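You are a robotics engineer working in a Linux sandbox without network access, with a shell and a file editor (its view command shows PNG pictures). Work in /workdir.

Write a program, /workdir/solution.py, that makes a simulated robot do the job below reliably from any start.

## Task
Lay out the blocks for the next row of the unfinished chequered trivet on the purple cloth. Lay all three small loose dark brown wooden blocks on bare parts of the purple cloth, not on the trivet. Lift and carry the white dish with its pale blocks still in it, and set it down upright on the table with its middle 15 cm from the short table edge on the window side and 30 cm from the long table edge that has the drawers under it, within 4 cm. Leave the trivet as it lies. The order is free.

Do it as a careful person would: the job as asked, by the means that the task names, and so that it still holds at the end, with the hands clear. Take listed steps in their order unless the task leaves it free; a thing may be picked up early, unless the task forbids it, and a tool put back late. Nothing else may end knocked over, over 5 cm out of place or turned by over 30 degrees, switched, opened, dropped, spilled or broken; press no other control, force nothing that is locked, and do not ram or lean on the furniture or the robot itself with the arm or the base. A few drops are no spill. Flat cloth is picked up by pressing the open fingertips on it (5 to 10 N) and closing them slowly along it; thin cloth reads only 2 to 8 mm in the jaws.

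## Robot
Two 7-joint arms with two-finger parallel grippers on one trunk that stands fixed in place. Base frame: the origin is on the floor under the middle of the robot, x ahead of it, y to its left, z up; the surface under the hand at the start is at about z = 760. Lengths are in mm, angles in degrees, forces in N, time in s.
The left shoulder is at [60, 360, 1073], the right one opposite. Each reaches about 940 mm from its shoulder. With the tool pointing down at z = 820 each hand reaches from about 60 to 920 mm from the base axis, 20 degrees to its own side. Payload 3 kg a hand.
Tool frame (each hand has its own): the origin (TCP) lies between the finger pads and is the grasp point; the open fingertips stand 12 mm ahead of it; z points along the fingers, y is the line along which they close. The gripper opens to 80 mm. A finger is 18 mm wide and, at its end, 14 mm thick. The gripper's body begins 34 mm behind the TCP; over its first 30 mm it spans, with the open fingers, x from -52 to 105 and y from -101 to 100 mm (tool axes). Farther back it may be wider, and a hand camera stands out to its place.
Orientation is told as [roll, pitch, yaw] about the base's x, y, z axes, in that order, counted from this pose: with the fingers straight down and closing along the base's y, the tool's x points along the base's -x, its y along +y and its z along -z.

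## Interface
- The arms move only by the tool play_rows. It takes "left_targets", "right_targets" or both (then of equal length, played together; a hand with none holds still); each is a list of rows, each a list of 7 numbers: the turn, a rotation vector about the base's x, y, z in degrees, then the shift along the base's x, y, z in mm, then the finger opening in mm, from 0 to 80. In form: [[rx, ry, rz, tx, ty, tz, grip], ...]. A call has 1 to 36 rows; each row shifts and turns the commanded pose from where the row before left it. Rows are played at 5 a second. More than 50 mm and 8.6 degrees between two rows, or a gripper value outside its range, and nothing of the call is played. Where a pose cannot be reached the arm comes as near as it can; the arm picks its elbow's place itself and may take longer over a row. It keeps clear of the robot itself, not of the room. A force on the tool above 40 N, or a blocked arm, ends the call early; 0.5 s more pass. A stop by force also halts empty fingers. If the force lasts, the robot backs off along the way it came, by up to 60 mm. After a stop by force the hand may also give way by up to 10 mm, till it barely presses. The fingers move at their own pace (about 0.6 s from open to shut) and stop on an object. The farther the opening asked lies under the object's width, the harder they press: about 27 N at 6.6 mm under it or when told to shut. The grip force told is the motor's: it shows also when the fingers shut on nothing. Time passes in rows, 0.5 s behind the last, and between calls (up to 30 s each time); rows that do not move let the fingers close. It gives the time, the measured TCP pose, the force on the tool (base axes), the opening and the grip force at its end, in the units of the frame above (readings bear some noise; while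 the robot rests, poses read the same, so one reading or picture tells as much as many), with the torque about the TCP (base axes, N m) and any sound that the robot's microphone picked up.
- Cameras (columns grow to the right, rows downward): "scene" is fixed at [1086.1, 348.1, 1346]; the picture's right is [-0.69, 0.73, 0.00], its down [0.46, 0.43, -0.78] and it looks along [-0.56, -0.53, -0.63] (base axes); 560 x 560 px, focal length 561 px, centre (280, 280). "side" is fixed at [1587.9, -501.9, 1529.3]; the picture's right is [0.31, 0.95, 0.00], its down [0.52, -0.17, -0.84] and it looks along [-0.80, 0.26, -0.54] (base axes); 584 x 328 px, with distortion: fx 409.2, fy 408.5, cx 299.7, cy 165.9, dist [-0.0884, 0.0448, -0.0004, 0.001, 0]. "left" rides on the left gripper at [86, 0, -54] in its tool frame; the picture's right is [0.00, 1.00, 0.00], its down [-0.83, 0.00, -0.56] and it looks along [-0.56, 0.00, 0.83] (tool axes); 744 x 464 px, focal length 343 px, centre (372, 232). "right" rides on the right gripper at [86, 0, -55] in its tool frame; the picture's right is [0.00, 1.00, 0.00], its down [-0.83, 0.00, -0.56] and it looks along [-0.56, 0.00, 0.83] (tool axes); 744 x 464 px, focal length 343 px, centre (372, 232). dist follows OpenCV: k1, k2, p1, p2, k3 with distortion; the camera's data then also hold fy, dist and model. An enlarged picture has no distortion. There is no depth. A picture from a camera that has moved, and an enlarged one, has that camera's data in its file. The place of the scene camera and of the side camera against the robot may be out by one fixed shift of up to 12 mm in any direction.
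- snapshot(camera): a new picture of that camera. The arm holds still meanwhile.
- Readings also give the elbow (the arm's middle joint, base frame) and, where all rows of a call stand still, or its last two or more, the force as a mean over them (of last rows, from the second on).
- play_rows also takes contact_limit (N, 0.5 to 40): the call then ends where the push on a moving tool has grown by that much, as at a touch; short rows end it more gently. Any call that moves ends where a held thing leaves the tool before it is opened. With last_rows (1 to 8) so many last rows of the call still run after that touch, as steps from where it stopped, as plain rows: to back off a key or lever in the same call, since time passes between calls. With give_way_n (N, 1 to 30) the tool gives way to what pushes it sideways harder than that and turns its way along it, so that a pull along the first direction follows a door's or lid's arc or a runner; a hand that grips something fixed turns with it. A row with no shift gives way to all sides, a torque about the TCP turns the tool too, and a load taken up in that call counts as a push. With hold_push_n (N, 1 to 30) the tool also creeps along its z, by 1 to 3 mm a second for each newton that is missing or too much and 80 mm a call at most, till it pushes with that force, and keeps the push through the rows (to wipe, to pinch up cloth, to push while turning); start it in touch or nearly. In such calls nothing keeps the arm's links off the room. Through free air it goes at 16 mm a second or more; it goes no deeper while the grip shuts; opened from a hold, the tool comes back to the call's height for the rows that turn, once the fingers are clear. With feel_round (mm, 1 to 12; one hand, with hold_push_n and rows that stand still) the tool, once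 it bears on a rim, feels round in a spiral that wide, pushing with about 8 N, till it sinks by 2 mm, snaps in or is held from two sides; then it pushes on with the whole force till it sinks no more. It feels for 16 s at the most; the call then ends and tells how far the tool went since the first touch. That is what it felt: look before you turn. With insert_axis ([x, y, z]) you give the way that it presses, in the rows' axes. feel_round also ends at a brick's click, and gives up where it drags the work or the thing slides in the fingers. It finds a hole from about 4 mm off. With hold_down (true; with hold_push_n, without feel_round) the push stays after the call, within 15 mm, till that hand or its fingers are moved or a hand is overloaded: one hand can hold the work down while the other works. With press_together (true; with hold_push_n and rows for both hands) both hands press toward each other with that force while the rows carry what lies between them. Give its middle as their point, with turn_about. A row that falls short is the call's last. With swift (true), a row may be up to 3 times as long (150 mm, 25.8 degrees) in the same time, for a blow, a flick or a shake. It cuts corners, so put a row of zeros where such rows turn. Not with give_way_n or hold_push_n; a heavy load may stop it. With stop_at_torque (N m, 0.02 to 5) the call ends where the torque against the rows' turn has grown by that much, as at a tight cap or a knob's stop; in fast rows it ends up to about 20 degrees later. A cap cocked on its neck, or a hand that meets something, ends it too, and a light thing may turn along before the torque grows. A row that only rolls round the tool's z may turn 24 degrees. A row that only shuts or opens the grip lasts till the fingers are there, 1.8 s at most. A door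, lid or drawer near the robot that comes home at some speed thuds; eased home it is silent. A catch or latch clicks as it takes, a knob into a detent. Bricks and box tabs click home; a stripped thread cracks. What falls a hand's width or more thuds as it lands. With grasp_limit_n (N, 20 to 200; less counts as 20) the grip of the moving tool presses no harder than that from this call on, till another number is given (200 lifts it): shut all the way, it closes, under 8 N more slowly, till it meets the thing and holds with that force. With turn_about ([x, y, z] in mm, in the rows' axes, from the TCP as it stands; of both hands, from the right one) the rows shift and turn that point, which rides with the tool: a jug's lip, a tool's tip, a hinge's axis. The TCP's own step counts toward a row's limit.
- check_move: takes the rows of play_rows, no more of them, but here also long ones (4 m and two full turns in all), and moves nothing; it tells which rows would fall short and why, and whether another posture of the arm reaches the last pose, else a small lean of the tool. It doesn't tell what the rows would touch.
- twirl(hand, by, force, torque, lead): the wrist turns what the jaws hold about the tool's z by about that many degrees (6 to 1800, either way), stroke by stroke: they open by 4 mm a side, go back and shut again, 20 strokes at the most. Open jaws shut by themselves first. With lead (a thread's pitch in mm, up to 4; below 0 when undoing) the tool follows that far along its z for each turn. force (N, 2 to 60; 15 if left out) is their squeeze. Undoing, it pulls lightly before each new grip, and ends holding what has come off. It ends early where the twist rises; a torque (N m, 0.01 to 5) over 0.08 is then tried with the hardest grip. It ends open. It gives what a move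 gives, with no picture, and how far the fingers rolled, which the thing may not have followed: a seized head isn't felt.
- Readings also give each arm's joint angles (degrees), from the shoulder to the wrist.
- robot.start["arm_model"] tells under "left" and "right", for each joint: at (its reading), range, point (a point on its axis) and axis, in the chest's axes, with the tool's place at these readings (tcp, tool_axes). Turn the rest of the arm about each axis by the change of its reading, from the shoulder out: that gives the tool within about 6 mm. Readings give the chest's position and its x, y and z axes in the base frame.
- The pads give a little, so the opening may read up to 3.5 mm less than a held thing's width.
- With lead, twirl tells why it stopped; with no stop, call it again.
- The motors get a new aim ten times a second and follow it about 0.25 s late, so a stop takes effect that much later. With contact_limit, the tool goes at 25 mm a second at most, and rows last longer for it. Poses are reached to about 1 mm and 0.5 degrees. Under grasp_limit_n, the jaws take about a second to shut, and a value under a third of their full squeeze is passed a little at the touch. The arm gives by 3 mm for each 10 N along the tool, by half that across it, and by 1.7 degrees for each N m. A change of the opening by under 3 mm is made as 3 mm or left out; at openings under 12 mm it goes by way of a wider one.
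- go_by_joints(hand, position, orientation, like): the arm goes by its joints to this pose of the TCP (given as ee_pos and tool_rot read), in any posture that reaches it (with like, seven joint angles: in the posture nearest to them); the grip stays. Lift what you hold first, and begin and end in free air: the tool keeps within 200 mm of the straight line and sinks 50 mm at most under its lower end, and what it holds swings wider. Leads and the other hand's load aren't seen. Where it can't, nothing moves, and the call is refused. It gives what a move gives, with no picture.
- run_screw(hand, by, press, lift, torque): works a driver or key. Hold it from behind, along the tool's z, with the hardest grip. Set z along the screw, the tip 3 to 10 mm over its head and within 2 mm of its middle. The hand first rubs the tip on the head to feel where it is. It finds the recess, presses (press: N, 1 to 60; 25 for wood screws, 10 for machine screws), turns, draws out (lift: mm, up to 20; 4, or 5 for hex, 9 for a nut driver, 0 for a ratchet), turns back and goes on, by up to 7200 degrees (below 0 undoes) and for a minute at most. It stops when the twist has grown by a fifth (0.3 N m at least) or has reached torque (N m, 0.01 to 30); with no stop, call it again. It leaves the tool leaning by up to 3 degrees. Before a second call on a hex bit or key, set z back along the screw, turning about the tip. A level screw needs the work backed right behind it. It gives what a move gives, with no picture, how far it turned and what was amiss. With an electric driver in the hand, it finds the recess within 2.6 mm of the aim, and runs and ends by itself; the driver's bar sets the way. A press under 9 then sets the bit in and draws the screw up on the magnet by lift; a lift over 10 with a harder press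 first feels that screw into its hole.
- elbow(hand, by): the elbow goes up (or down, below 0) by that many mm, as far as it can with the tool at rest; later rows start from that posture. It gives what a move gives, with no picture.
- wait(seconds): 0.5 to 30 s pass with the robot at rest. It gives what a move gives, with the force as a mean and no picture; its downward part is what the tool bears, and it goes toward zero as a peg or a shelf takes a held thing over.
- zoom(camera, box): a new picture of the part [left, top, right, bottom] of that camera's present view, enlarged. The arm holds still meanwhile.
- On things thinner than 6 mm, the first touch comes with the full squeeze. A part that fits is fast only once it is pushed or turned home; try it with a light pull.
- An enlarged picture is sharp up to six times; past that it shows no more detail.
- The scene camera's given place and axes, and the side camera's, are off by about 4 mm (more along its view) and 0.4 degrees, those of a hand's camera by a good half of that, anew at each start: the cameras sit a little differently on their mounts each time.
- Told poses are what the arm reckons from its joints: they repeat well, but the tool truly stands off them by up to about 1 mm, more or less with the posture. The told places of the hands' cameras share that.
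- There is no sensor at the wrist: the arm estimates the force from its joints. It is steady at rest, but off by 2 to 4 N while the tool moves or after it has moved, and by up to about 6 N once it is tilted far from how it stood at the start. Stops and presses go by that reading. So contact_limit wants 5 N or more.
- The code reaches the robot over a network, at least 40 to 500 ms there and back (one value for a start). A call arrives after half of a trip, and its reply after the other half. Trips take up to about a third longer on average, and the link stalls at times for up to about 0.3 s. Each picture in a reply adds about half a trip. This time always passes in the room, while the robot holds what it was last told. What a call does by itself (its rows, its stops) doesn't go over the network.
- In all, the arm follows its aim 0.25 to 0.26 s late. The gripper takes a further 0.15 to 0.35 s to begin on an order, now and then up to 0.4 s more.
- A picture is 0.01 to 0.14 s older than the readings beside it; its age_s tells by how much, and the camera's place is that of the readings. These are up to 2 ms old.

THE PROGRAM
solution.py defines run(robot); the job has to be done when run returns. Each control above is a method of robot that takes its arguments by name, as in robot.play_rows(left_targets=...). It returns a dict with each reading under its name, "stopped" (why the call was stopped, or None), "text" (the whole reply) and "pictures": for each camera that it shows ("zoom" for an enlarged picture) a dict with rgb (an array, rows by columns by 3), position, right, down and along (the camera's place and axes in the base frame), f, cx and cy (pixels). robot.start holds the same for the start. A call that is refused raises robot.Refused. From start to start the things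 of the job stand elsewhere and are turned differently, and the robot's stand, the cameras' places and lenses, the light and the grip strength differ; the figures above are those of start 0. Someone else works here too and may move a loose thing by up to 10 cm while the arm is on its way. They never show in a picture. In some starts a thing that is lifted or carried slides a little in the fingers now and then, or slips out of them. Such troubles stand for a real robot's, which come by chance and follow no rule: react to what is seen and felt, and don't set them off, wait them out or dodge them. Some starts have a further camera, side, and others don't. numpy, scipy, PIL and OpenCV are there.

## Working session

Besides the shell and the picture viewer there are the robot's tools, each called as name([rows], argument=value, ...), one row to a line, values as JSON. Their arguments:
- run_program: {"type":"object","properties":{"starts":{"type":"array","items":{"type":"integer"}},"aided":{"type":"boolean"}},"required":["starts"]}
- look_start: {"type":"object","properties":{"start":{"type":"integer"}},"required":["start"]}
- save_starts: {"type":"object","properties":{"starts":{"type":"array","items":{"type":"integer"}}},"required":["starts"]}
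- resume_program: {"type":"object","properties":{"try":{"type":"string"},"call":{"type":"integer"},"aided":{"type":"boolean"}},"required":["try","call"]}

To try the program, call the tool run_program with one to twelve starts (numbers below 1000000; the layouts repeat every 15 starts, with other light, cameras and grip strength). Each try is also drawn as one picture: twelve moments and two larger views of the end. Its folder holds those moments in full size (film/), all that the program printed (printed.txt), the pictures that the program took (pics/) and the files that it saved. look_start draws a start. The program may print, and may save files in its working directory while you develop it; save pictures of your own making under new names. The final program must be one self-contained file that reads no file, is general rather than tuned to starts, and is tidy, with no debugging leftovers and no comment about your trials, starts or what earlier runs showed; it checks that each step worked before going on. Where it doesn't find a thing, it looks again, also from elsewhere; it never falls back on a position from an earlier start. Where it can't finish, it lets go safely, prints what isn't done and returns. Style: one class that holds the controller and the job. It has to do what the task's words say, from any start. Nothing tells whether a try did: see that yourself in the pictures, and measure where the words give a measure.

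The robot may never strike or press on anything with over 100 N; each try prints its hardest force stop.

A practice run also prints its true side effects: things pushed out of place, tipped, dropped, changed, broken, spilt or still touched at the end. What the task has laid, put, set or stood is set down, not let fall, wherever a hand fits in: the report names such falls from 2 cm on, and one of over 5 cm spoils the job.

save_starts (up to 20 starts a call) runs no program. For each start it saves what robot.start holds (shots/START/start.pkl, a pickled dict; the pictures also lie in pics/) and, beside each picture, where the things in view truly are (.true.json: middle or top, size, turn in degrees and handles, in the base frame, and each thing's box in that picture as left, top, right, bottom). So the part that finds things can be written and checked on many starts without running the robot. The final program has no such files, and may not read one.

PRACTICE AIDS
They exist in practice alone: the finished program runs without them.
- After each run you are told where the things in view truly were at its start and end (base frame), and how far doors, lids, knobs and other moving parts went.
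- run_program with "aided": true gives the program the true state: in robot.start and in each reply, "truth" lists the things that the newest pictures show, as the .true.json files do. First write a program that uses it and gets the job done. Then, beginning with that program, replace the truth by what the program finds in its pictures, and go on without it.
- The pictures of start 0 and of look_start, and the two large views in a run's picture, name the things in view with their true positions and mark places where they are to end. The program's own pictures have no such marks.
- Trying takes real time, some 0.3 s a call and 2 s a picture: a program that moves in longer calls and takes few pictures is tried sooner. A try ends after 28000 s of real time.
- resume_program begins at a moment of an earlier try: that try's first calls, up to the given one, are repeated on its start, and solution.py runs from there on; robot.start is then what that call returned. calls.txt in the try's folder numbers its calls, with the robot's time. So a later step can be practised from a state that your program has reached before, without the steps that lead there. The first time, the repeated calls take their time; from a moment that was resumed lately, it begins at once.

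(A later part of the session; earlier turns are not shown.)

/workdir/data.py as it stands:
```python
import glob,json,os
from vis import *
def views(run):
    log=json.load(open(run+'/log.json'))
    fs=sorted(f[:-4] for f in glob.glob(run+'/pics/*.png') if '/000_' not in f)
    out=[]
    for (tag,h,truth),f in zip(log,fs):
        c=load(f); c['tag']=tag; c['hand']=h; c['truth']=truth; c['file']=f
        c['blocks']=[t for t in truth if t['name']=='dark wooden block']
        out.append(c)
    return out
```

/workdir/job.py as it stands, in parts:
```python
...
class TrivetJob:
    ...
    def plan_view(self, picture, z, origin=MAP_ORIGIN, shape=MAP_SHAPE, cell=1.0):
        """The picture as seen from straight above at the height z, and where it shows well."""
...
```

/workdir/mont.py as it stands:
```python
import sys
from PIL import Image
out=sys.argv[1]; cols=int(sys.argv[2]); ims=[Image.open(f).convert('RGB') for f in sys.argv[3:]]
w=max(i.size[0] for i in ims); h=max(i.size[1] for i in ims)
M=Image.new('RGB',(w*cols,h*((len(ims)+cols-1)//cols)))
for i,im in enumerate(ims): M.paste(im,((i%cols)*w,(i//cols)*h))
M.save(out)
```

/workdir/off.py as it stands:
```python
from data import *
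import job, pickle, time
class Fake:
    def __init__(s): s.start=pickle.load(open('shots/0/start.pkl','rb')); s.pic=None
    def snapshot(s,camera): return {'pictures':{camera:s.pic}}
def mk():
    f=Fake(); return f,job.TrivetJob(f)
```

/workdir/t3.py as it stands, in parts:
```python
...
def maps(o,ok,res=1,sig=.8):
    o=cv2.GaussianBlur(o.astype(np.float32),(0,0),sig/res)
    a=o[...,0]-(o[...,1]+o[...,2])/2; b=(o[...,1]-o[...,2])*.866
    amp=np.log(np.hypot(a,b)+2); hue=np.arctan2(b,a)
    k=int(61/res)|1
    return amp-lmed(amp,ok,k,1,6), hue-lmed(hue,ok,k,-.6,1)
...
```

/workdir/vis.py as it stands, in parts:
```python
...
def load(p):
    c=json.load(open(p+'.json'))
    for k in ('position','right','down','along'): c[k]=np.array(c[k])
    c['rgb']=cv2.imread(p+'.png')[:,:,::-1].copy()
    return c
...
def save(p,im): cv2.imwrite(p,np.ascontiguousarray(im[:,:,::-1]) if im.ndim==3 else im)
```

View /workdir/runs/008_start0/film.png

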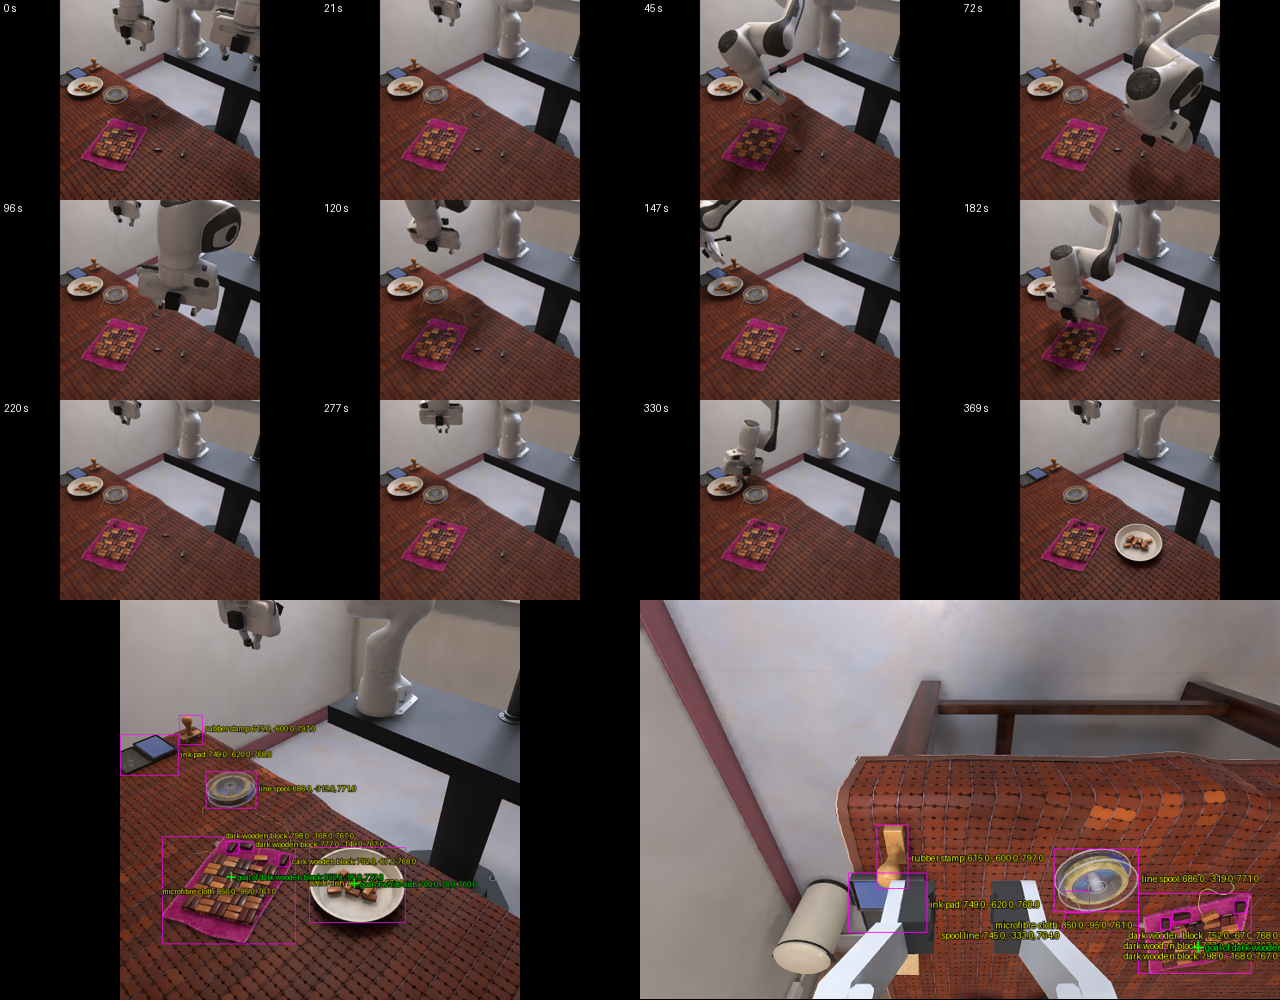

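```bash
cd /workdir; grep -v '^      #' runs/008_start0/trace.txt | grep -v '^> \(look\|find_dish\)' | grep -v 'find_dish = None' | cut -c1-230
```

```text
> survey []
        truth [(728.0, 114.0, 764.0, -158.0, 0), (773.0, 38.0, 764.0, -49.0, 0), (655.0, -91.0, 764.0, -81.0, 0), (750.0, -470.0, 772.0, 180.0, 0)]
< look = view [] cpu0.4
        truth [(728.0, 114.0, 764.0, -158.0, 0), (773.0, 38.0, 764.0, -49.0, 0), (655.0, -91.0, 764.0, -81.0, 0), (750.0, -470.0, 772.0, 180.0, 0)]
< look = view [B([730.7 115.1],21,0.38), B([775.6  38.8],132,0.36), B([847.1   2.8],12,0.31)] cpu0.5
        truth [(728.0, 114.0, 764.0, -158.0, 0), (773.0, 38.0, 764.0, -49.0, 0), (655.0, -91.0, 764.0, -81.0, 0), (750.0, -470.0, 772.0, 180.0, 0)]
< look = view [B([731.5 111.2],21,0.39), B([777.   35.2],132,0.30), B([832.8 -38.7],30,0.36), B([ 831.3 -165.1],111,0.35), B([843.2  -4.7],18,0.26), B([859.2 -86.7],27,0.24), B([869.6 -52.7],27,0.36), B([879.8 -14.2],30,0.38), B([
        truth [(728.0, 114.0, 764.0, -158.0, 0), (773.0, 38.0, 764.0, -49.0, 0), (655.0, -91.0, 764.0, -81.0, 0), (750.0, -470.0, 772.0, 180.0, 0)]
< look = view [B([578.   43.9],90,0.25), B([656.1 -90.8],99,0.41), B([731.5 111.2],21,0.39), B([777.   35.2],132,0.30), B([832.8 -38.7],30,0.36), B([ 831.3 -165.1],111,0.35), B([843.2  -4.7],18,0.26), B([859.2 -86.7],27,0.24), B([
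        truth [(728.0, 114.0, 764.0, -158.0, 0), (773.0, 38.0, 764.0, -49.0, 0), (655.0, -91.0, 764.0, -81.0, 0), (750.0, -470.0, 772.0, 180.0, 0)]
< look = view [B([652.6 -92.9],99,0.42), B([724.3 110.1],21,0.38), B([777.   35.2],132,0.30), B([832.8 -38.7],30,0.36), B([ 831.3 -165.1],111,0.35), B([843.2  -4.7],18,0.26), B([859.2 -86.7],27,0.24), B([869.6 -52.7],27,0.36), B([
        truth [(728.0, 114.0, 764.0, -158.0, 0), (773.0, 38.0, 764.0, -49.0, 0), (655.0, -91.0, 764.0, -81.0, 0), (750.0, -470.0, 772.0, 180.0, 0)]
< look = view [B([726.5 110.3],24,0.41), B([770.8  36.2],129,0.32), B([829.6 -35.4],24,0.35), B([ 839.6 -156.5],117,0.33), B([ 856.6 -180.6],12,0.28), B([864.  -49.2],30,0.36), B([874.3 -12.2],21,0.39), B([ 878.3 -135.3],117,0.35)
        truth [(728.0, 114.0, 764.0, -158.0, 0), (773.0, 38.0, 764.0, -49.0, 0), (655.0, -91.0, 764.0, -81.0, 0), (750.0, -470.0, 772.0, 180.0, 0)]
< look = view [B([ 805.8 -210.5],75,0.27), B([ 829.5 -155.5],30,0.25), B([ 852.5 -189.5],15,0.25), B([862.  -50.7],30,0.37), B([ 882.9 -142.1],27,0.33), B([887.3 -95.3],24,0.31), B([901.6 -67.8],21,0.35), B([ 922.4 -106.6],27,0.34
< find_dish = [ 748.1 -470.2]  cpu0.2
        truth [(728.0, 114.0, 764.0, -158.0, 0), (773.0, 38.0, 764.0, -49.0, 0), (655.0, -91.0, 764.0, -81.0, 0), (750.0, -470.0, 772.0, 180.0, 0)]
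< look = view [B([651.6 -95.3],102,0.42), B([ 805.8 -210.5],75,0.27), B([ 829.5 -155.5],30,0.25), B([ 852.5 -189.5],15,0.25), B([862.  -50.7],30,0.37), B([ 882.9 -142.1],27,0.33), B([887.3 -95.3],24,0.31), B([901.6 -67.8],21,0.35)
< find_dish = [ 746.2 -469.3]  cpu0.2
< survey = None  cpu9.9
> calibrate [right]
        truth [(728.0, 114.0, 764.0, -158.0, 0), (773.0, 38.0, 764.0, -49.0, 0), (655.0, -91.0, 764.0, -81.0, 0), (750.0, -470.0, 772.0, 180.0, 0)]
< look = view [B([653.9 -92. ],99,0.43), B([788.3 -72.7],24,0.31), B([ 805.8 -210.5],75,0.27), B([ 829.5 -155.5],30,0.25), B([ 852.5 -189.5],15,0.25), B([862.  -50.7],30,0.37), B([ 882.9 -142.1],27,0.33), B([887.3 -95.3],24,0.31),
        truth [(728.0, 114.0, 764.0, -158.0, 0), (773.0, 38.0, 764.0, -49.0, 0), (655.0, -91.0, 764.0, -81.0, 0), (750.0, -470.0, 772.0, 180.0, 0)]
< look = view [B([653.2 -92.1],99,0.42), B([788.3 -72.7],24,0.31), B([ 805.8 -210.5],75,0.27), B([ 829.5 -155.5],30,0.25), B([ 852.5 -189.5],15,0.25), B([862.  -50.7],30,0.37), B([ 882.9 -142.1],27,0.33), B([887.3 -95.3],24,0.31),
        truth [(728.0, 114.0, 764.0, -158.0, 0), (773.0, 38.0, 764.0, -49.0, 0), (655.0, -91.0, 764.0, -81.0, 0), (750.0, -470.0, 772.0, 180.0, 0)]
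< look = view [B([653. -93.],99,0.43), B([788.3 -72.7],24,0.31), B([ 805.8 -210.5],75,0.27), B([ 829.5 -155.5],30,0.25), B([ 852.5 -189.5],15,0.25), B([862.  -50.7],30,0.37), B([ 882.9 -142.1],27,0.33), B([887.3 -95.3],24,0.31), B
        truth [(728.0, 114.0, 764.0, -158.0, 0), (773.0, 38.0, 764.0, -49.0, 0), (655.0, -91.0, 764.0, -81.0, 0), (750.0, -470.0, 772.0, 180.0, 0)]
< look = view [B([652.9 -93.5],99,0.42), B([788.3 -72.7],24,0.31), B([ 805.8 -210.5],75,0.27), B([ 852.5 -189.5],15,0.25), B([862.  -50.7],30,0.37), B([ 882.9 -142.1],27,0.33), B([887.3 -95.3],24,0.31), B([901.6 -67.8],21,0.35), B
< calibrate = None [-0.5  0.3  0.7 -0.  -0.   0. ] cpu2.4
> calibrate [left]
        truth [(728.0, 114.0, 764.0, -158.0, 0), (773.0, 38.0, 764.0, -49.0, 0), (655.0, -91.0, 764.0, -81.0, 0), (750.0, -470.0, 772.0, 180.0, 0)]
< look = view [B([724.9 112.1],18,0.37), B([652.9 -93.5],99,0.42), B([788.3 -72.7],24,0.31), B([ 805.8 -210.5],75,0.27), B([ 852.5 -189.5],15,0.25), B([862.  -50.7],30,0.37), B([ 882.9 -142.1],27,0.33), B([887.3 -95.3],24,0.31), B
        truth [(728.0, 114.0, 764.0, -158.0, 0), (773.0, 38.0, 764.0, -49.0, 0), (655.0, -91.0, 764.0, -81.0, 0), (750.0, -470.0, 772.0, 180.0, 0)]
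< look = view [B([724.9 112.1],18,0.37), B([652.9 -93.5],99,0.42), B([788.3 -72.7],24,0.31), B([ 805.8 -210.5],75,0.27), B([ 852.5 -189.5],15,0.25), B([862.  -50.7],30,0.37), B([ 882.9 -142.1],27,0.33), B([887.3 -95.3],24,0.31), B
        truth [(728.0, 114.0, 764.0, -158.0, 0), (773.0, 38.0, 764.0, -49.0, 0), (655.0, -91.0, 764.0, -81.0, 0), (750.0, -470.0, 772.0, 180.0, 0)]
< look = view [B([724.9 112.1],18,0.37), B([652.9 -93.5],99,0.42), B([788.3 -72.7],24,0.31), B([ 805.8 -210.5],75,0.27), B([ 852.5 -189.5],15,0.25), B([862.  -50.7],30,0.37), B([ 882.9 -142.1],27,0.33), B([887.3 -95.3],24,0.31), B
        truth [(728.0, 114.0, 764.0, -158.0, 0), (773.0, 38.0, 764.0, -49.0, 0), (655.0, -91.0, 764.0, -81.0, 0), (750.0, -470.0, 772.0, 180.0, 0)]
< look = view [B([728.4 116. ],21,0.40), B([773.4  40.3],129,0.34), B([652.9 -93.5],99,0.42), B([788.3 -72.7],24,0.31), B([ 805.8 -210.5],75,0.27), B([ 852.5 -189.5],15,0.25), B([862.  -50.7],30,0.37), B([ 882.9 -142.1],27,0.33), 
< calibrate = None [ 1.6 -2.7  0.4  0.   0.   0. ] cpu1.9
> find_corner []
        truth [(728.0, 114.0, 764.0, -158.0, 0), (773.0, 38.0, 764.0, -49.0, 0), (655.0, -91.0, 764.0, -81.0, 0), (750.0, -470.0, 772.0, 180.0, 0)]
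< look = view [B([728.4 116. ],21,0.40), B([773.4  40.3],129,0.34), B([652.9 -93.5],99,0.42), B([788.3 -72.7],24,0.31), B([ 805.8 -210.5],75,0.27), B([ 852.5 -189.5],15,0.25), B([862.  -50.7],30,0.37), B([ 882.9 -142.1],27,0.33), 
        truth [(728.0, 114.0, 764.0, -158.0, 0), (773.0, 38.0, 764.0, -49.0, 0), (655.0, -91.0, 764.0, -81.0, 0), (750.0, -470.0, 772.0, 180.0, 0)]
< look = view [B([728.4 116. ],21,0.40), B([773.4  40.3],129,0.34), B([652.9 -93.5],99,0.42), B([788.3 -72.7],24,0.31), B([ 805.8 -210.5],75,0.27), B([ 852.5 -189.5],15,0.25), B([862.  -50.7],30,0.37), B([ 882.9 -142.1],27,0.33), 
        truth [(728.0, 114.0, 764.0, -158.0, 0), (773.0, 38.0, 764.0, -49.0, 0), (655.0, -91.0, 764.0, -81.0, 0), (750.0, -470.0, 772.0, 180.0, 0)]
< look = view [B([728.4 116. ],21,0.40), B([773.4  40.3],129,0.34), B([652.9 -93.5],99,0.42), B([788.3 -72.7],24,0.31), B([ 805.8 -210.5],75,0.27), B([ 852.5 -189.5],15,0.25), B([862.  -50.7],30,0.37), B([ 882.9 -142.1],27,0.33), 
        truth [(728.0, 114.0, 764.0, -158.0, 0), (773.0, 38.0, 764.0, -49.0, 0), (655.0, -91.0, 764.0, -81.0, 0), (750.0, -470.0, 772.0, 180.0, 0)]
< look = view [B([728.4 116. ],21,0.40), B([773.4  40.3],129,0.34), B([652.9 -93.5],99,0.42), B([788.3 -72.7],24,0.31), B([ 805.8 -210.5],75,0.27), B([ 852.5 -189.5],15,0.25), B([862.  -50.7],30,0.37), B([ 882.9 -142.1],27,0.33), 
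< find_corner = False [None, None] cpu2.7
> survey [1]
        truth [(728.0, 114.0, 764.0, -158.0, 0), (773.0, 38.0, 764.0, -49.0, 0), (655.0, -91.0, 764.0, -81.0, 0), (750.0, -470.0, 772.0, 180.0, 0)]
< look = view [B([724.7 117.3],18,0.41), B([773.4  40.3],129,0.34), B([652.9 -93.5],99,0.42), B([788.3 -72.7],24,0.31), B([ 805.8 -210.5],75,0.27), B([ 852.5 -189.5],15,0.25), B([862.  -50.7],30,0.37), B([ 882.9 -142.1],27,0.33), 
        truth [(728.0, 114.0, 764.0, -158.0, 0), (773.0, 38.0, 764.0, -49.0, 0), (655.0, -91.0, 764.0, -81.0, 0), (750.0, -470.0, 772.0, 180.0, 0)]
< look = view [B([724.7 117.3],18,0.41), B([773.4  40.3],129,0.34), B([652.9 -93.5],99,0.42), B([788.3 -72.7],24,0.31), B([ 805.8 -210.5],75,0.27), B([ 852.5 -189.5],15,0.25), B([862.  -50.7],30,0.37), B([ 882.9 -142.1],27,0.33), 
        truth [(728.0, 114.0, 764.0, -158.0, 0), (773.0, 38.0, 764.0, -49.0, 0), (655.0, -91.0, 764.0, -81.0, 0), (750.0, -470.0, 772.0, 180.0, 0)]
< look = view [B([728.6 113.8],21,0.39), B([773.5  38.7],138,0.27), B([829.4 -34.7],30,0.36), B([840.   -1.5],18,0.25), B([854.5 -82.5],27,0.24), B([864.8 -47.3],36,0.37), B([875.6 -10.6],30,0.37), B([ 880.3 -130.6],15,0.36), B([8
        truth [(728.0, 114.0, 764.0, -158.0, 0), (773.0, 38.0, 764.0, -49.0, 0), (655.0, -91.0, 764.0, -81.0, 0), (750.0, -470.0, 772.0, 180.0, 0)]
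< look = view [B([652.9 -88.3],99,0.42), B([728.6 113.8],21,0.39), B([773.5  38.7],138,0.27), B([829.4 -34.7],30,0.36), B([840.   -1.5],18,0.25), B([854.5 -82.5],27,0.24), B([864.8 -47.3],36,0.37), B([875.6 -10.6],30,0.37), B([ 88
        truth [(728.0, 114.0, 764.0, -158.0, 0), (773.0, 38.0, 764.0, -49.0, 0), (655.0, -91.0, 764.0, -81.0, 0), (750.0, -470.0, 772.0, 180.0, 0)]
< look = view [B([652.1 -93.1],99,0.41), B([728.6 113.8],21,0.39), B([773.5  38.7],138,0.27), B([829.4 -34.7],30,0.36), B([840.   -1.5],18,0.25), B([854.5 -82.5],27,0.24), B([864.8 -47.3],36,0.37), B([875.6 -10.6],30,0.37), B([ 88
        truth [(728.0, 114.0, 764.0, -158.0, 0), (773.0, 38.0, 764.0, -49.0, 0), (655.0, -91.0, 764.0, -81.0, 0), (750.0, -470.0, 772.0, 180.0, 0)]
< look = view [B([654. -93.],99,0.41), B([726.4 109.4],21,0.38), B([771.   34.8],135,0.30), B([829.8 -36. ],21,0.30), B([ 840.2 -157.3],117,0.33), B([ 856.8 -182.2],18,0.28), B([864.4 -49.7],33,0.37), B([874.7 -12.3],21,0.34), B([
        truth [(728.0, 114.0, 764.0, -158.0, 0), (773.0, 38.0, 764.0, -49.0, 0), (655.0, -91.0, 764.0, -81.0, 0), (750.0, -470.0, 772.0, 180.0, 0)]
< look = view [B([654.3 -97. ],102,0.42), B([783.9 -77.5],33,0.29), B([ 805.7 -210.9],75,0.27), B([726.4 109.4],21,0.38), B([771.   34.8],135,0.30), B([829.8 -36. ],21,0.30), B([ 840.2 -157.3],117,0.33), B([ 856.8 -182.2],18,0.28)
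< find_dish = [ 748.6 -470.4]  cpu0.2
        truth [(728.0, 114.0, 764.0, -158.0, 0), (773.0, 38.0, 764.0, -49.0, 0), (655.0, -91.0, 764.0, -81.0, 0), (750.0, -470.0, 772.0, 180.0, 0)]
< look = view [B([ 623.5 -590. ],12,0.26), B([654.3 -97. ],102,0.42), B([783.9 -77.5],33,0.29), B([ 805.7 -210.9],75,0.27), B([726.4 109.4],21,0.38), B([771.   34.8],135,0.30), B([829.8 -36. ],21,0.30), B([ 840.2 -157.3],117,0.33)
< find_dish = [ 746.1 -469.3]  cpu0.2
< survey = None  cpu8.5
> find_corner []
        truth [(728.0, 114.0, 764.0, -158.0, 0), (773.0, 38.0, 764.0, -49.0, 0), (655.0, -91.0, 764.0, -81.0, 0), (750.0, -470.0, 772.0, 180.0, 0)]
< look = view [B([ 623.5 -590. ],12,0.26), B([654.3 -97. ],102,0.42), B([783.9 -77.5],33,0.29), B([ 805.7 -210.9],75,0.27), B([726.4 109.4],21,0.38), B([771.   34.8],135,0.30), B([829.8 -36. ],21,0.30), B([ 840.2 -157.3],117,0.33)
< find_corner = True [[554.6 366.5], [[ 1.  0.]
 [ 0. -1.]]] cpu0.4
> find_cloth []
        truth [(728.0, 114.0, 764.0, -158.0, 0), (773.0, 38.0, 764.0, -49.0, 0), (655.0, -91.0, 764.0, -81.0, 0), (750.0, -470.0, 772.0, 180.0, 0)]
< look = view [B([772.5  35.6],129,0.35), B([828.8 -43.6],111,0.36), B([ 841.5 -157. ],117,0.33), B([ 858.2 -182.1],18,0.27), B([865.6 -48.7],33,0.40), B([876.5 -12.2],21,0.35), B([ 886.9 -132.6],120,0.33), B([890.9 -94. ],24,0.37
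< find_cloth = True  cpu2.2
> lay_blocks []
        truth [(728.0, 114.0, 764.0, -158.0, 0), (773.0, 38.0, 764.0, -49.0, 0), (655.0, -91.0, 764.0, -81.0, 0), (750.0, -470.0, 772.0, 180.0, 0)]
< look = view [B([771.1  33.9],132,0.38), B([ 854.9 -181.9],21,0.26), B([1070.2 -271.6],9,0.28), B([1081.2 -327.7],141,0.28), B([ 623.5 -590. ],12,0.26), B([654.3 -97. ],102,0.42), B([726.4 109.4],21,0.38)] cpu0.5
> choose_spot [view, 3]
< choose_spot = B([ 796. -170.],23,0.00)  cpu0.4
        truth [(728.0, 114.0, 764.0, -158.0, 0), (773.0, 38.0, 764.0, -49.0, 0), (655.0, -91.0, 764.0, -81.0, 0), (750.0, -470.0, 772.0, 180.0, 0)]
< look = view [B([771.1  33.9],132,0.38), B([ 854.9 -181.9],21,0.26), B([1070.2 -271.6],9,0.28), B([1081.2 -327.7],141,0.28), B([654.3 -97. ],102,0.42), B([726.4 109.4],21,0.38)] cpu0.5
        truth [(728.0, 114.0, 764.0, -158.0, 0), (773.0, 38.0, 764.0, -49.0, 0), (655.0, -91.0, 764.0, -81.0, 0), (750.0, -470.0, 772.0, 180.0, 0)]
< look = view [B([771.   34.3],132,0.38), B([ 855.3 -181.8],21,0.26), B([1070.2 -271.6],9,0.28), B([1081.2 -327.7],141,0.28), B([654.3 -97. ],102,0.42), B([726.4 109.4],21,0.38)] cpu0.6
> choose_spot [view, 3]
< choose_spot = B([ 796. -170.],23,0.00)  cpu0.4
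        truth [(728.0, 114.0, 764.0, -158.0, 0), (773.0, 38.0, 764.0, -49.0, 0), (655.0, -91.0, 764.0, -81.0, 0), (750.0, -470.0, 772.0, 180.0, 0)]
< look = view [B([771.   34.3],132,0.38), B([ 855.3 -181.8],21,0.26), B([1070.2 -271.6],9,0.28), B([1081.2 -327.7],141,0.28), B([654.3 -97. ],102,0.42), B([726.4 109.4],21,0.38)] cpu0.7
        truth [(728.0, 114.0, 764.0, -158.0, 0), (773.0, 38.0, 764.0, -49.0, 0), (655.0, -91.0, 764.0, -81.0, 0), (750.0, -470.0, 772.0, 180.0, 0)]
< look = view [B([653.5 -92.5],99,0.44), B([771.   34.3],132,0.38), B([ 855.3 -181.8],21,0.26), B([1070.2 -271.6],9,0.28), B([1081.2 -327.7],141,0.28), B([726.4 109.4],21,0.38)] cpu0.4
> plan_transfer [B([653.5 -92.5],99,0.44), B([ 796. -170.],23,0.00)]
< plan_transfer = [G(right,[653.5 -92.5 772.    0.    0.   99. ],o27,c4), [ 796.  -170.   772.     0.     0.    23.2]]  cpu0.0
> pick_block [B([653.5 -92.5],99,0.44), G(right,[653.5 -92.5 772.    0.    0.   99. ],o27,c4)]
        truth [(728.0, 114.0, 764.0, -158.0, 0), (773.0, 38.0, 764.0, -49.0, 0), (655.0, -91.0, 764.0, -81.0, 0), (750.0, -470.0, 772.0, 180.0, 0)]
< look = view [B([653.6 -92.7],99,0.45), B([771.   34.3],132,0.38), B([ 855.3 -181.8],21,0.26), B([1070.2 -271.6],9,0.28), B([1081.2 -327.7],141,0.28), B([726.4 109.4],21,0.38)] cpu0.4
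< pick_block = 773.4  cpu0.4
> carry_block [right, [ 796.  -170.   772.     0.     0.    23.2]]
< carry_block = True  cpu0.0
> set_block_down [right, [ 796.  -170.   776.9    0.     0.    23.2]]
< set_block_down = None  cpu0.0
        truth [(728.0, 114.0, 764.0, -158.0, 0), (773.0, 38.0, 764.0, -49.0, 0), (798.0, -168.0, 767.0, -157.0, 2), (750.0, -470.0, 772.0, 180.0, 0)]
< look = view [B([771.4  34.1],132,0.37), B([ 796.  -168.3],24,0.54), B([ 854.5 -182.4],24,0.25), B([1070.2 -271.6],9,0.28), B([1081.2 -327.7],141,0.28), B([726.4 109.4],21,0.38)] cpu0.6
> choose_spot [view, 2]
< choose_spot = B([ 776. -150.],-67,0.00)  cpu0.1
        truth [(728.0, 114.0, 764.0, -158.0, 0), (773.0, 38.0, 764.0, -49.0, 0), (798.0, -168.0, 767.0, -157.0, 2), (750.0, -470.0, 772.0, 180.0, 0)]
< look = view [B([773.6  37.1],132,0.31), B([ 796.  -168.3],24,0.54), B([ 854.5 -182.4],24,0.25), B([1070.2 -271.6],9,0.28), B([1081.2 -327.7],141,0.28), B([726.4 109.4],21,0.38)] cpu0.5
> plan_transfer [B([773.6  37.1],132,0.31), B([ 776. -150.],-67,0.00)]
< plan_transfer = [G(left,[773.6  37.1 772.    0.    0.  -48. ],o27,c1), [710.  10. 772.   0.   0. -52.]]  cpu0.2
> pick_block [B([773.6  37.1],132,0.31), G(left,[773.6  37.1 772.    0.    0.  -48. ],o27,c1)]
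        truth [(728.0, 114.0, 764.0, -158.0, 0), (773.0, 38.0, 764.0, -49.0, 0), (798.0, -168.0, 767.0, -157.0, 2), (750.0, -470.0, 772.0, 180.0, 0)]
< look = view [B([772.6  38.5],132,0.32), B([ 796.  -168.3],24,0.54), B([ 854.5 -182.4],24,0.25), B([1070.2 -271.6],9,0.28), B([1081.2 -327.7],141,0.28), B([726.4 109.4],21,0.38)] cpu0.4
< pick_block = 774.1  cpu0.4
> carry_block [left, [710.  10. 772.   0.   0. -52.]]
< carry_block = True  cpu0.0
> set_block_down [left, [710.   10.  774.9   0.    0.  -52. ]]
< set_block_down = None  cpu0.0
        truth [(728.0, 114.0, 764.0, -158.0, 0), (707.0, 13.0, 764.0, -52.0, 0), (798.0, -168.0, 767.0, -157.0, 2), (750.0, -470.0, 772.0, 180.0, 0)]
< look = view [B([706.6  10.9],129,0.43), B([ 796.5 -167.4],24,0.53), B([ 855.1 -181.4],21,0.26), B([1070.2 -271.6],9,0.28), B([1081.2 -327.7],141,0.28), B([726.4 109.4],21,0.38)] cpu0.6
> choose_spot [view, 2]
< choose_spot = B([ 776. -148.],-67,0.00)  cpu0.1
        truth [(728.0, 114.0, 764.0, -158.0, 0), (707.0, 13.0, 764.0, -52.0, 0), (798.0, -168.0, 767.0, -157.0, 2), (750.0, -470.0, 772.0, 180.0, 0)]
< look = view [B([705.8  12.1],129,0.42), B([726.  110.5],21,0.42), B([ 796.5 -167.4],24,0.53), B([ 855.1 -181.4],21,0.26), B([1070.2 -271.6],9,0.28), B([1081.2 -327.7],141,0.28)] cpu0.4
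> plan_transfer [B([705.8  12.1],129,0.42), B([ 776. -148.],-67,0.00)]
< plan_transfer = [G(right,[705.8  12.1 772.    0.    0.  -51. ],o27,c4), [ 776.  -148.   772.     0.     0.   -66.8]]  cpu0.0
> pick_block [B([705.8  12.1],129,0.42), G(right,[705.8  12.1 772.    0.    0.  -51. ],o27,c4)]
        truth [(728.0, 114.0, 764.0, -158.0, 0), (707.0, 13.0, 764.0, -52.0, 0), (798.0, -168.0, 767.0, -157.0, 2), (750.0, -470.0, 772.0, 180.0, 0)]
< look = view [B([705.7  12.9],129,0.37), B([725.9 111.4],24,0.39), B([ 796.5 -167.4],24,0.53), B([ 855.1 -181.4],21,0.26), B([1070.2 -271.6],9,0.28), B([1081.2 -327.7],141,0.28)] cpu0.4
< pick_block = 773.4  cpu0.4
> carry_block [right, [ 776.  -148.   772.     0.     0.   -66.8]]
< carry_block = True  cpu0.0
> set_block_down [right, [ 776.  -148.   776.9    0.     0.   -66.8]]
< set_block_down = None  cpu0.0
        truth [(728.0, 114.0, 764.0, -158.0, 0), (777.0, -150.0, 767.0, -67.0, 8), (798.0, -168.0, 767.0, -157.0, 2), (750.0, -470.0, 772.0, 180.0, 0)]
< look = view [B([ 775.7 -150.4],114,0.53), B([ 796.2 -168.1],24,0.53), B([ 854.9 -182.6],24,0.26), B([725.9 111.4],24,0.39), B([1070.2 -271.6],9,0.28), B([1081.2 -327.7],141,0.28)] cpu0.6
> choose_spot [view, 1]
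< choose_spot = B([748. -68.],23,0.00)  cpu0.0
        truth [(728.0, 114.0, 764.0, -158.0, 0), (777.0, -150.0, 767.0, -67.0, 8), (798.0, -168.0, 767.0, -157.0, 2), (750.0, -470.0, 772.0, 180.0, 0)]
< look = view [B([ 797.9 -169.8],21,0.53), B([ 809. -204.],63,0.24), B([ 775.7 -150.4],114,0.53), B([725.9 111.4],24,0.39), B([1070.2 -271.6],9,0.28), B([1081.2 -327.7],141,0.28)] cpu0.5
        truth [(728.0, 114.0, 764.0, -158.0, 0), (777.0, -150.0, 767.0, -67.0, 8), (798.0, -168.0, 767.0, -157.0, 2), (750.0, -470.0, 772.0, 180.0, 0)]
< look = view [B([ 776.2 -150.6],114,0.53), B([ 796.6 -168.1],24,0.53), B([725.9 111.4],24,0.39), B([1070.2 -271.6],9,0.28), B([1081.2 -327.7],141,0.28)] cpu0.5
> choose_spot [view, 1]
< choose_spot = B([748. -68.],23,0.00)  cpu0.0
        truth [(728.0, 114.0, 764.0, -158.0, 0), (777.0, -150.0, 767.0, -67.0, 8), (798.0, -168.0, 767.0, -157.0, 2), (750.0, -470.0, 772.0, 180.0, 0)]
< look = view [B([ 777.1 -151. ],114,0.51), B([ 797.7 -169.2],24,0.51), B([ 807. -206.],30,0.25), B([725.9 111.4],24,0.39), B([1070.2 -271.6],9,0.28), B([1081.2 -327.7],141,0.28)] cpu0.6
        truth [(728.0, 114.0, 764.0, -158.0, 0), (777.0, -150.0, 767.0, -67.0, 8), (798.0, -168.0, 767.0, -157.0, 2), (750.0, -470.0, 772.0, 180.0, 0)]
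< look = view [B([ 776.  -151.7],114,0.53), B([ 796.7 -170.1],24,0.53), B([725.9 111.4],24,0.39), B([1070.2 -271.6],9,0.28), B([1081.2 -327.7],141,0.28)] cpu0.6
        truth [(728.0, 114.0, 764.0, -158.0, 0), (777.0, -150.0, 767.0, -67.0, 8), (798.0, -168.0, 767.0, -157.0, 2), (750.0, -470.0, 772.0, 180.0, 0)]
< look = view [B([ 776.  -150.6],111,0.52), B([ 796.7 -168.2],24,0.53), B([725.9 111.4],24,0.39), B([1070.2 -271.6],9,0.28), B([1081.2 -327.7],141,0.28)] cpu0.6
> choose_spot [view, 1]
< choose_spot = B([750. -66.],23,0.00)  cpu0.0
        truth [(728.0, 114.0, 764.0, -158.0, 0), (777.0, -150.0, 767.0, -67.0, 8), (798.0, -168.0, 767.0, -157.0, 2), (750.0, -470.0, 772.0, 180.0, 0)]
< look = view [B([ 776.1 -151.7],114,0.52), B([ 796.9 -169.8],24,0.51), B([725.9 111.4],24,0.39), B([1070.2 -271.6],9,0.28), B([1081.2 -327.7],141,0.28)] cpu0.5
        truth [(728.0, 114.0, 764.0, -158.0, 0), (777.0, -150.0, 767.0, -67.0, 8), (798.0, -168.0, 767.0, -157.0, 2), (750.0, -470.0, 772.0, 180.0, 0)]
< look = view [B([727.3 113.8],21,0.40), B([ 776.1 -151.7],114,0.52), B([ 796.9 -169.8],24,0.51), B([1070.2 -271.6],9,0.28), B([1081.2 -327.7],141,0.28)] cpu0.4
> plan_transfer [B([727.3 113.8],21,0.40), B([750. -66.],23,0.00)]
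< plan_transfer = [G(right,[727.3 113.8 773.9   0.  -15.   21. ],o27,c8), [750.  -66.  773.9   0.  -15.   23.2]]  cpu0.0
> pick_block [B([727.3 113.8],21,0.40), G(right,[727.3 113.8 773.9   0.  -15.   21. ],o27,c8)]
        truth [(728.0, 114.0, 764.0, -158.0, 0), (777.0, -150.0, 767.0, -67.0, 8), (798.0, -168.0, 767.0, -157.0, 2), (750.0, -470.0, 772.0, 180.0, 0)]
< look = view [B([725.9 112.8],24,0.36), B([ 776.1 -151.7],114,0.52), B([ 796.9 -169.8],24,0.51), B([1070.2 -271.6],9,0.28), B([1081.2 -327.7],141,0.28)] cpu0.4
< pick_block = 774.2  cpu0.4
> carry_block [right, [750.  -66.  773.9   0.  -15.   23.2]]
< carry_block = True  cpu0.0
> set_block_down [right, [750.  -66.  777.7   0.  -15.   23.2]]
< set_block_down = None  cpu0.0
        truth [(752.0, -67.0, 768.0, -156.0, 7), (777.0, -149.0, 767.0, -67.0, 7), (798.0, -168.0, 767.0, -157.0, 2), (750.0, -470.0, 772.0, 180.0, 0)]
< look = view [B([751.  -69.1],24,0.54), B([ 775.8 -150.3],114,0.52), B([ 796.1 -167.9],24,0.53), B([ 855.2 -182.4],24,0.26), B([1070.2 -271.6],9,0.28), B([1081.2 -327.7],141,0.28)] cpu0.8
< lay_blocks = True  cpu13.1
> move_dish []
        truth [(752.0, -67.0, 768.0, -156.0, 7), (777.0, -149.0, 767.0, -67.0, 7), (798.0, -168.0, 767.0, -157.0, 2), (750.0, -470.0, 772.0, 180.0, 0)]
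< look = view [B([ 794.8 -179.5],12,0.46), B([ 803.9 -214.5],72,0.27), B([751.  -69.1],24,0.54), B([ 775.8 -150.3],114,0.52), B([1070.2 -271.6],9,0.28), B([1081.2 -327.7],141,0.28)] cpu0.7
< find_dish = [ 748.  -472.1]  cpu0.2
> plan_dish [[706.4  68.2]]
< plan_dish = [right, [ 670.2 -458.4  781.8  -22.     0.    80. ], [628.6  81.9 781.8 -22.    0.   80. ]]  cpu0.2
> pick_dish [right, [ 670.2 -458.4  781.8  -22.     0.    80. ]]
        truth [(752.0, -67.0, 768.0, -156.0, 7), (777.0, -149.0, 767.0, -67.0, 7), (798.0, -168.0, 767.0, -157.0, 2), (750.0, -470.0, 772.0, 180.0, 0)]
< look = view [B([ 794.8 -179.5],12,0.46), B([ 803.9 -214.5],72,0.27), B([751.  -69.1],24,0.54), B([ 775.8 -150.3],114,0.52), B([1070.2 -271.6],9,0.28), B([1081.2 -327.7],141,0.28)] cpu0.8
< find_dish = [ 745.8 -471.7]  cpu0.2
< pick_dish = True  cpu1.0
> set_dish_down [right, [628.6  81.9 781.8 -22.    0.   80. ]]
< set_dish_down = None  cpu0.0
        truth [(752.0, -67.0, 768.0, -156.0, 7), (777.0, -149.0, 767.0, -67.0, 7), (798.0, -168.0, 767.0, -157.0, 2), (707.0, 75.0, 772.0, -177.0, 0)]
< look = view [B([750.1 -65.8],27,0.52), B([ 775.8 -147.3],114,0.44), B([1070.2 -271.6],9,0.28), B([1081.2 -327.7],141,0.28)] cpu0.8
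< find_dish = [706.3  74.3]  cpu0.2
< move_dish = True  cpu3.2
```

```bash
cd /workdir; ls runs/008_start0/pics | grep png | tr '\n' ' '; grep -n 'snapshot\|^> find_c\|^> calib' runs/008_start0/trace.txt | awk '{print $2,$3}' | tr '\n' ';' | cut -c1-900
```

```text
000_left.png 000_right.png 000_scene.png 000_side.png 004_left.png 006_left.png 009_left.png 011_left.png 015_right.png 018_right.png 020_right.png 023_right.png 025_right.png 028_right.png 030_right.png 033_right.png 038_left.png 040_left.png 043_left.png 045_left.png 048_left.png 050_left.png 052_left.png 054_left.png 057_left.png 059_left.png 062_left.png 064_left.png 068_right.png 072_right.png 074_right.png 077_right.png 081_left.png 085_right.png 087_right.png 090_right.png 092_right.png 095_right.png 097_right.png 100_right.png 112_right.png 116_left.png 118_left.png 132_right.png 134_right.png 137_right.png 149_right.png 152_right.png 154_right.png 156_right.png 158_right.png 160_right.png 162_right.png 167_left.png 171_right.png 183_right.png 185_right.png 187_right.png 201_right.png #3 snapshot;#5 snapshot;#7 snapshot;#9 snapshot;#12 snapshot;#14 snapshot;#16 snapshot;#18 snapshot;calibrate [right];#20 snapshot;#22 snapshot;#24 snapshot;#26 snapshot;calibrate [left];#29 snapshot;#31 snapshot;#33 snapshot;#35 snapshot;find_corner [];#37 snapshot;#39 snapshot;#41 snapshot;#43 snapshot;#45 snapshot;#47 snapshot;#49 snapshot;#51 snapshot;#54 snapshot;#57 snapshot;#59 snapshot;#61 snapshot;find_corner [];#64 snapshot;find_cloth [];#67 snapshot;#69 snapshot;#71 snapshot;#73 snapshot;#75 snapshot;#77 snapshot;#79 snapshot;#90 snapshot;#93 snapshot;#95 snapshot;#107 snapshot;#109 snapshot;#111 snapshot;#122 snapshot;#124 snapshot;#126 snapshot;#128 snapshot;#130 snapshot;#132 snapshot;#134 snapshot;#138 snapshot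;#141 snapshot;#152 snapshot;#154 snapshot;#156 snapshot;#168 snapshot;
```

```bash
cd /workdir; P=runs/008_start0/pics; python mont.py v/a.png 2 $P/048_left.png $P/081_left.png $P/183_right.png $P/030_right.png; cat $P/048_left.json | head -c 600; head -20 runs/008_start0/calls.txt | cut -c1-200
```

```text
{"position": [714.7, 570.0, 1059.3], "right": [-0.0043, 1.0, -0.0042], "down": [0.8267, 0.006, 0.5626], "along": [0.5626, -0.001, -0.8268], "f": 342.6, "cx": 372.0, "cy": 232.0, "age_s": 0.022}1 2.6 s play_rows
2 5.2 s play_rows
3 5.3 s snapshot
4 7.9 s play_rows
5 8.0 s snapshot
6 10.9 s play_rows
7 11.0 s snapshot
8 15.1 s play_rows
9 15.1 s snapshot
10 20.6 s play_rows
11 25.5 s play_rows
12 25.6 s snapshot
13 29.1 s play_rows
14 29.1 s snapshot
15 32.8 s play_rows
16 32.9 s snapshot
17 37.4 s play_rows
18 37.5 s snapshot
19 41.9 s play_rows
20 42.0 s snapshot
```

View /workdir/v/a.png

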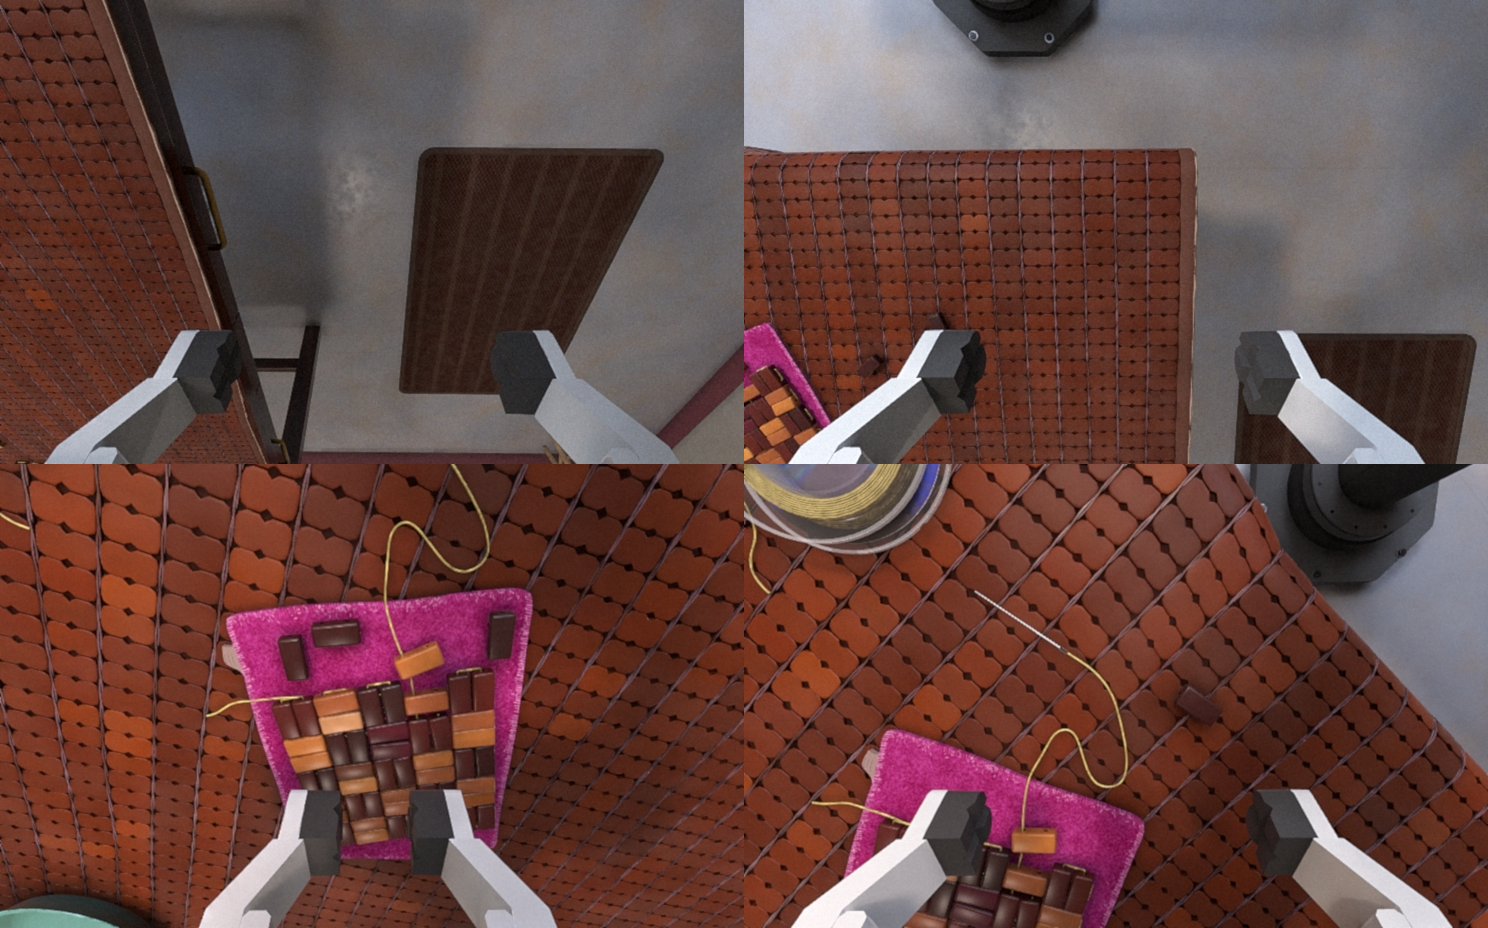

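```bash
cd /workdir; python - <<'E'
from off import *
f,J=mk()
m=cv2.imread('runs/008_start0/maps.png')
c=load('runs/008_start0/pics/085_right.png'[:-4]); c['error']=np.zeros(6)
rgb,seen=J.plan_view(c,762.7)
a=rgb.astype(np.uint8)[300:620,520:820]; b=m[300:620,520:820,::-1]
tr=(m[...,0]>=130)&(m[...,0]!=120)
a=cv2.resize(a,None,fx=2,fy=2); t=cv2.resize(tr[300:620,520:820].astype(np.uint8),None,fx=2,fy=2,interpolation=0)
cs,_=cv2.findContours(t,cv2.RETR_LIST,cv2.CHAIN_APPROX_NONE); cv2.drawContours(a,cs,-1,(0,255,0),1)
save('v/a.png',np.hstack([a,cv2.resize(b,None,fx=2,fy=2,interpolation=0)]))
E
```

```text
(no output)
```

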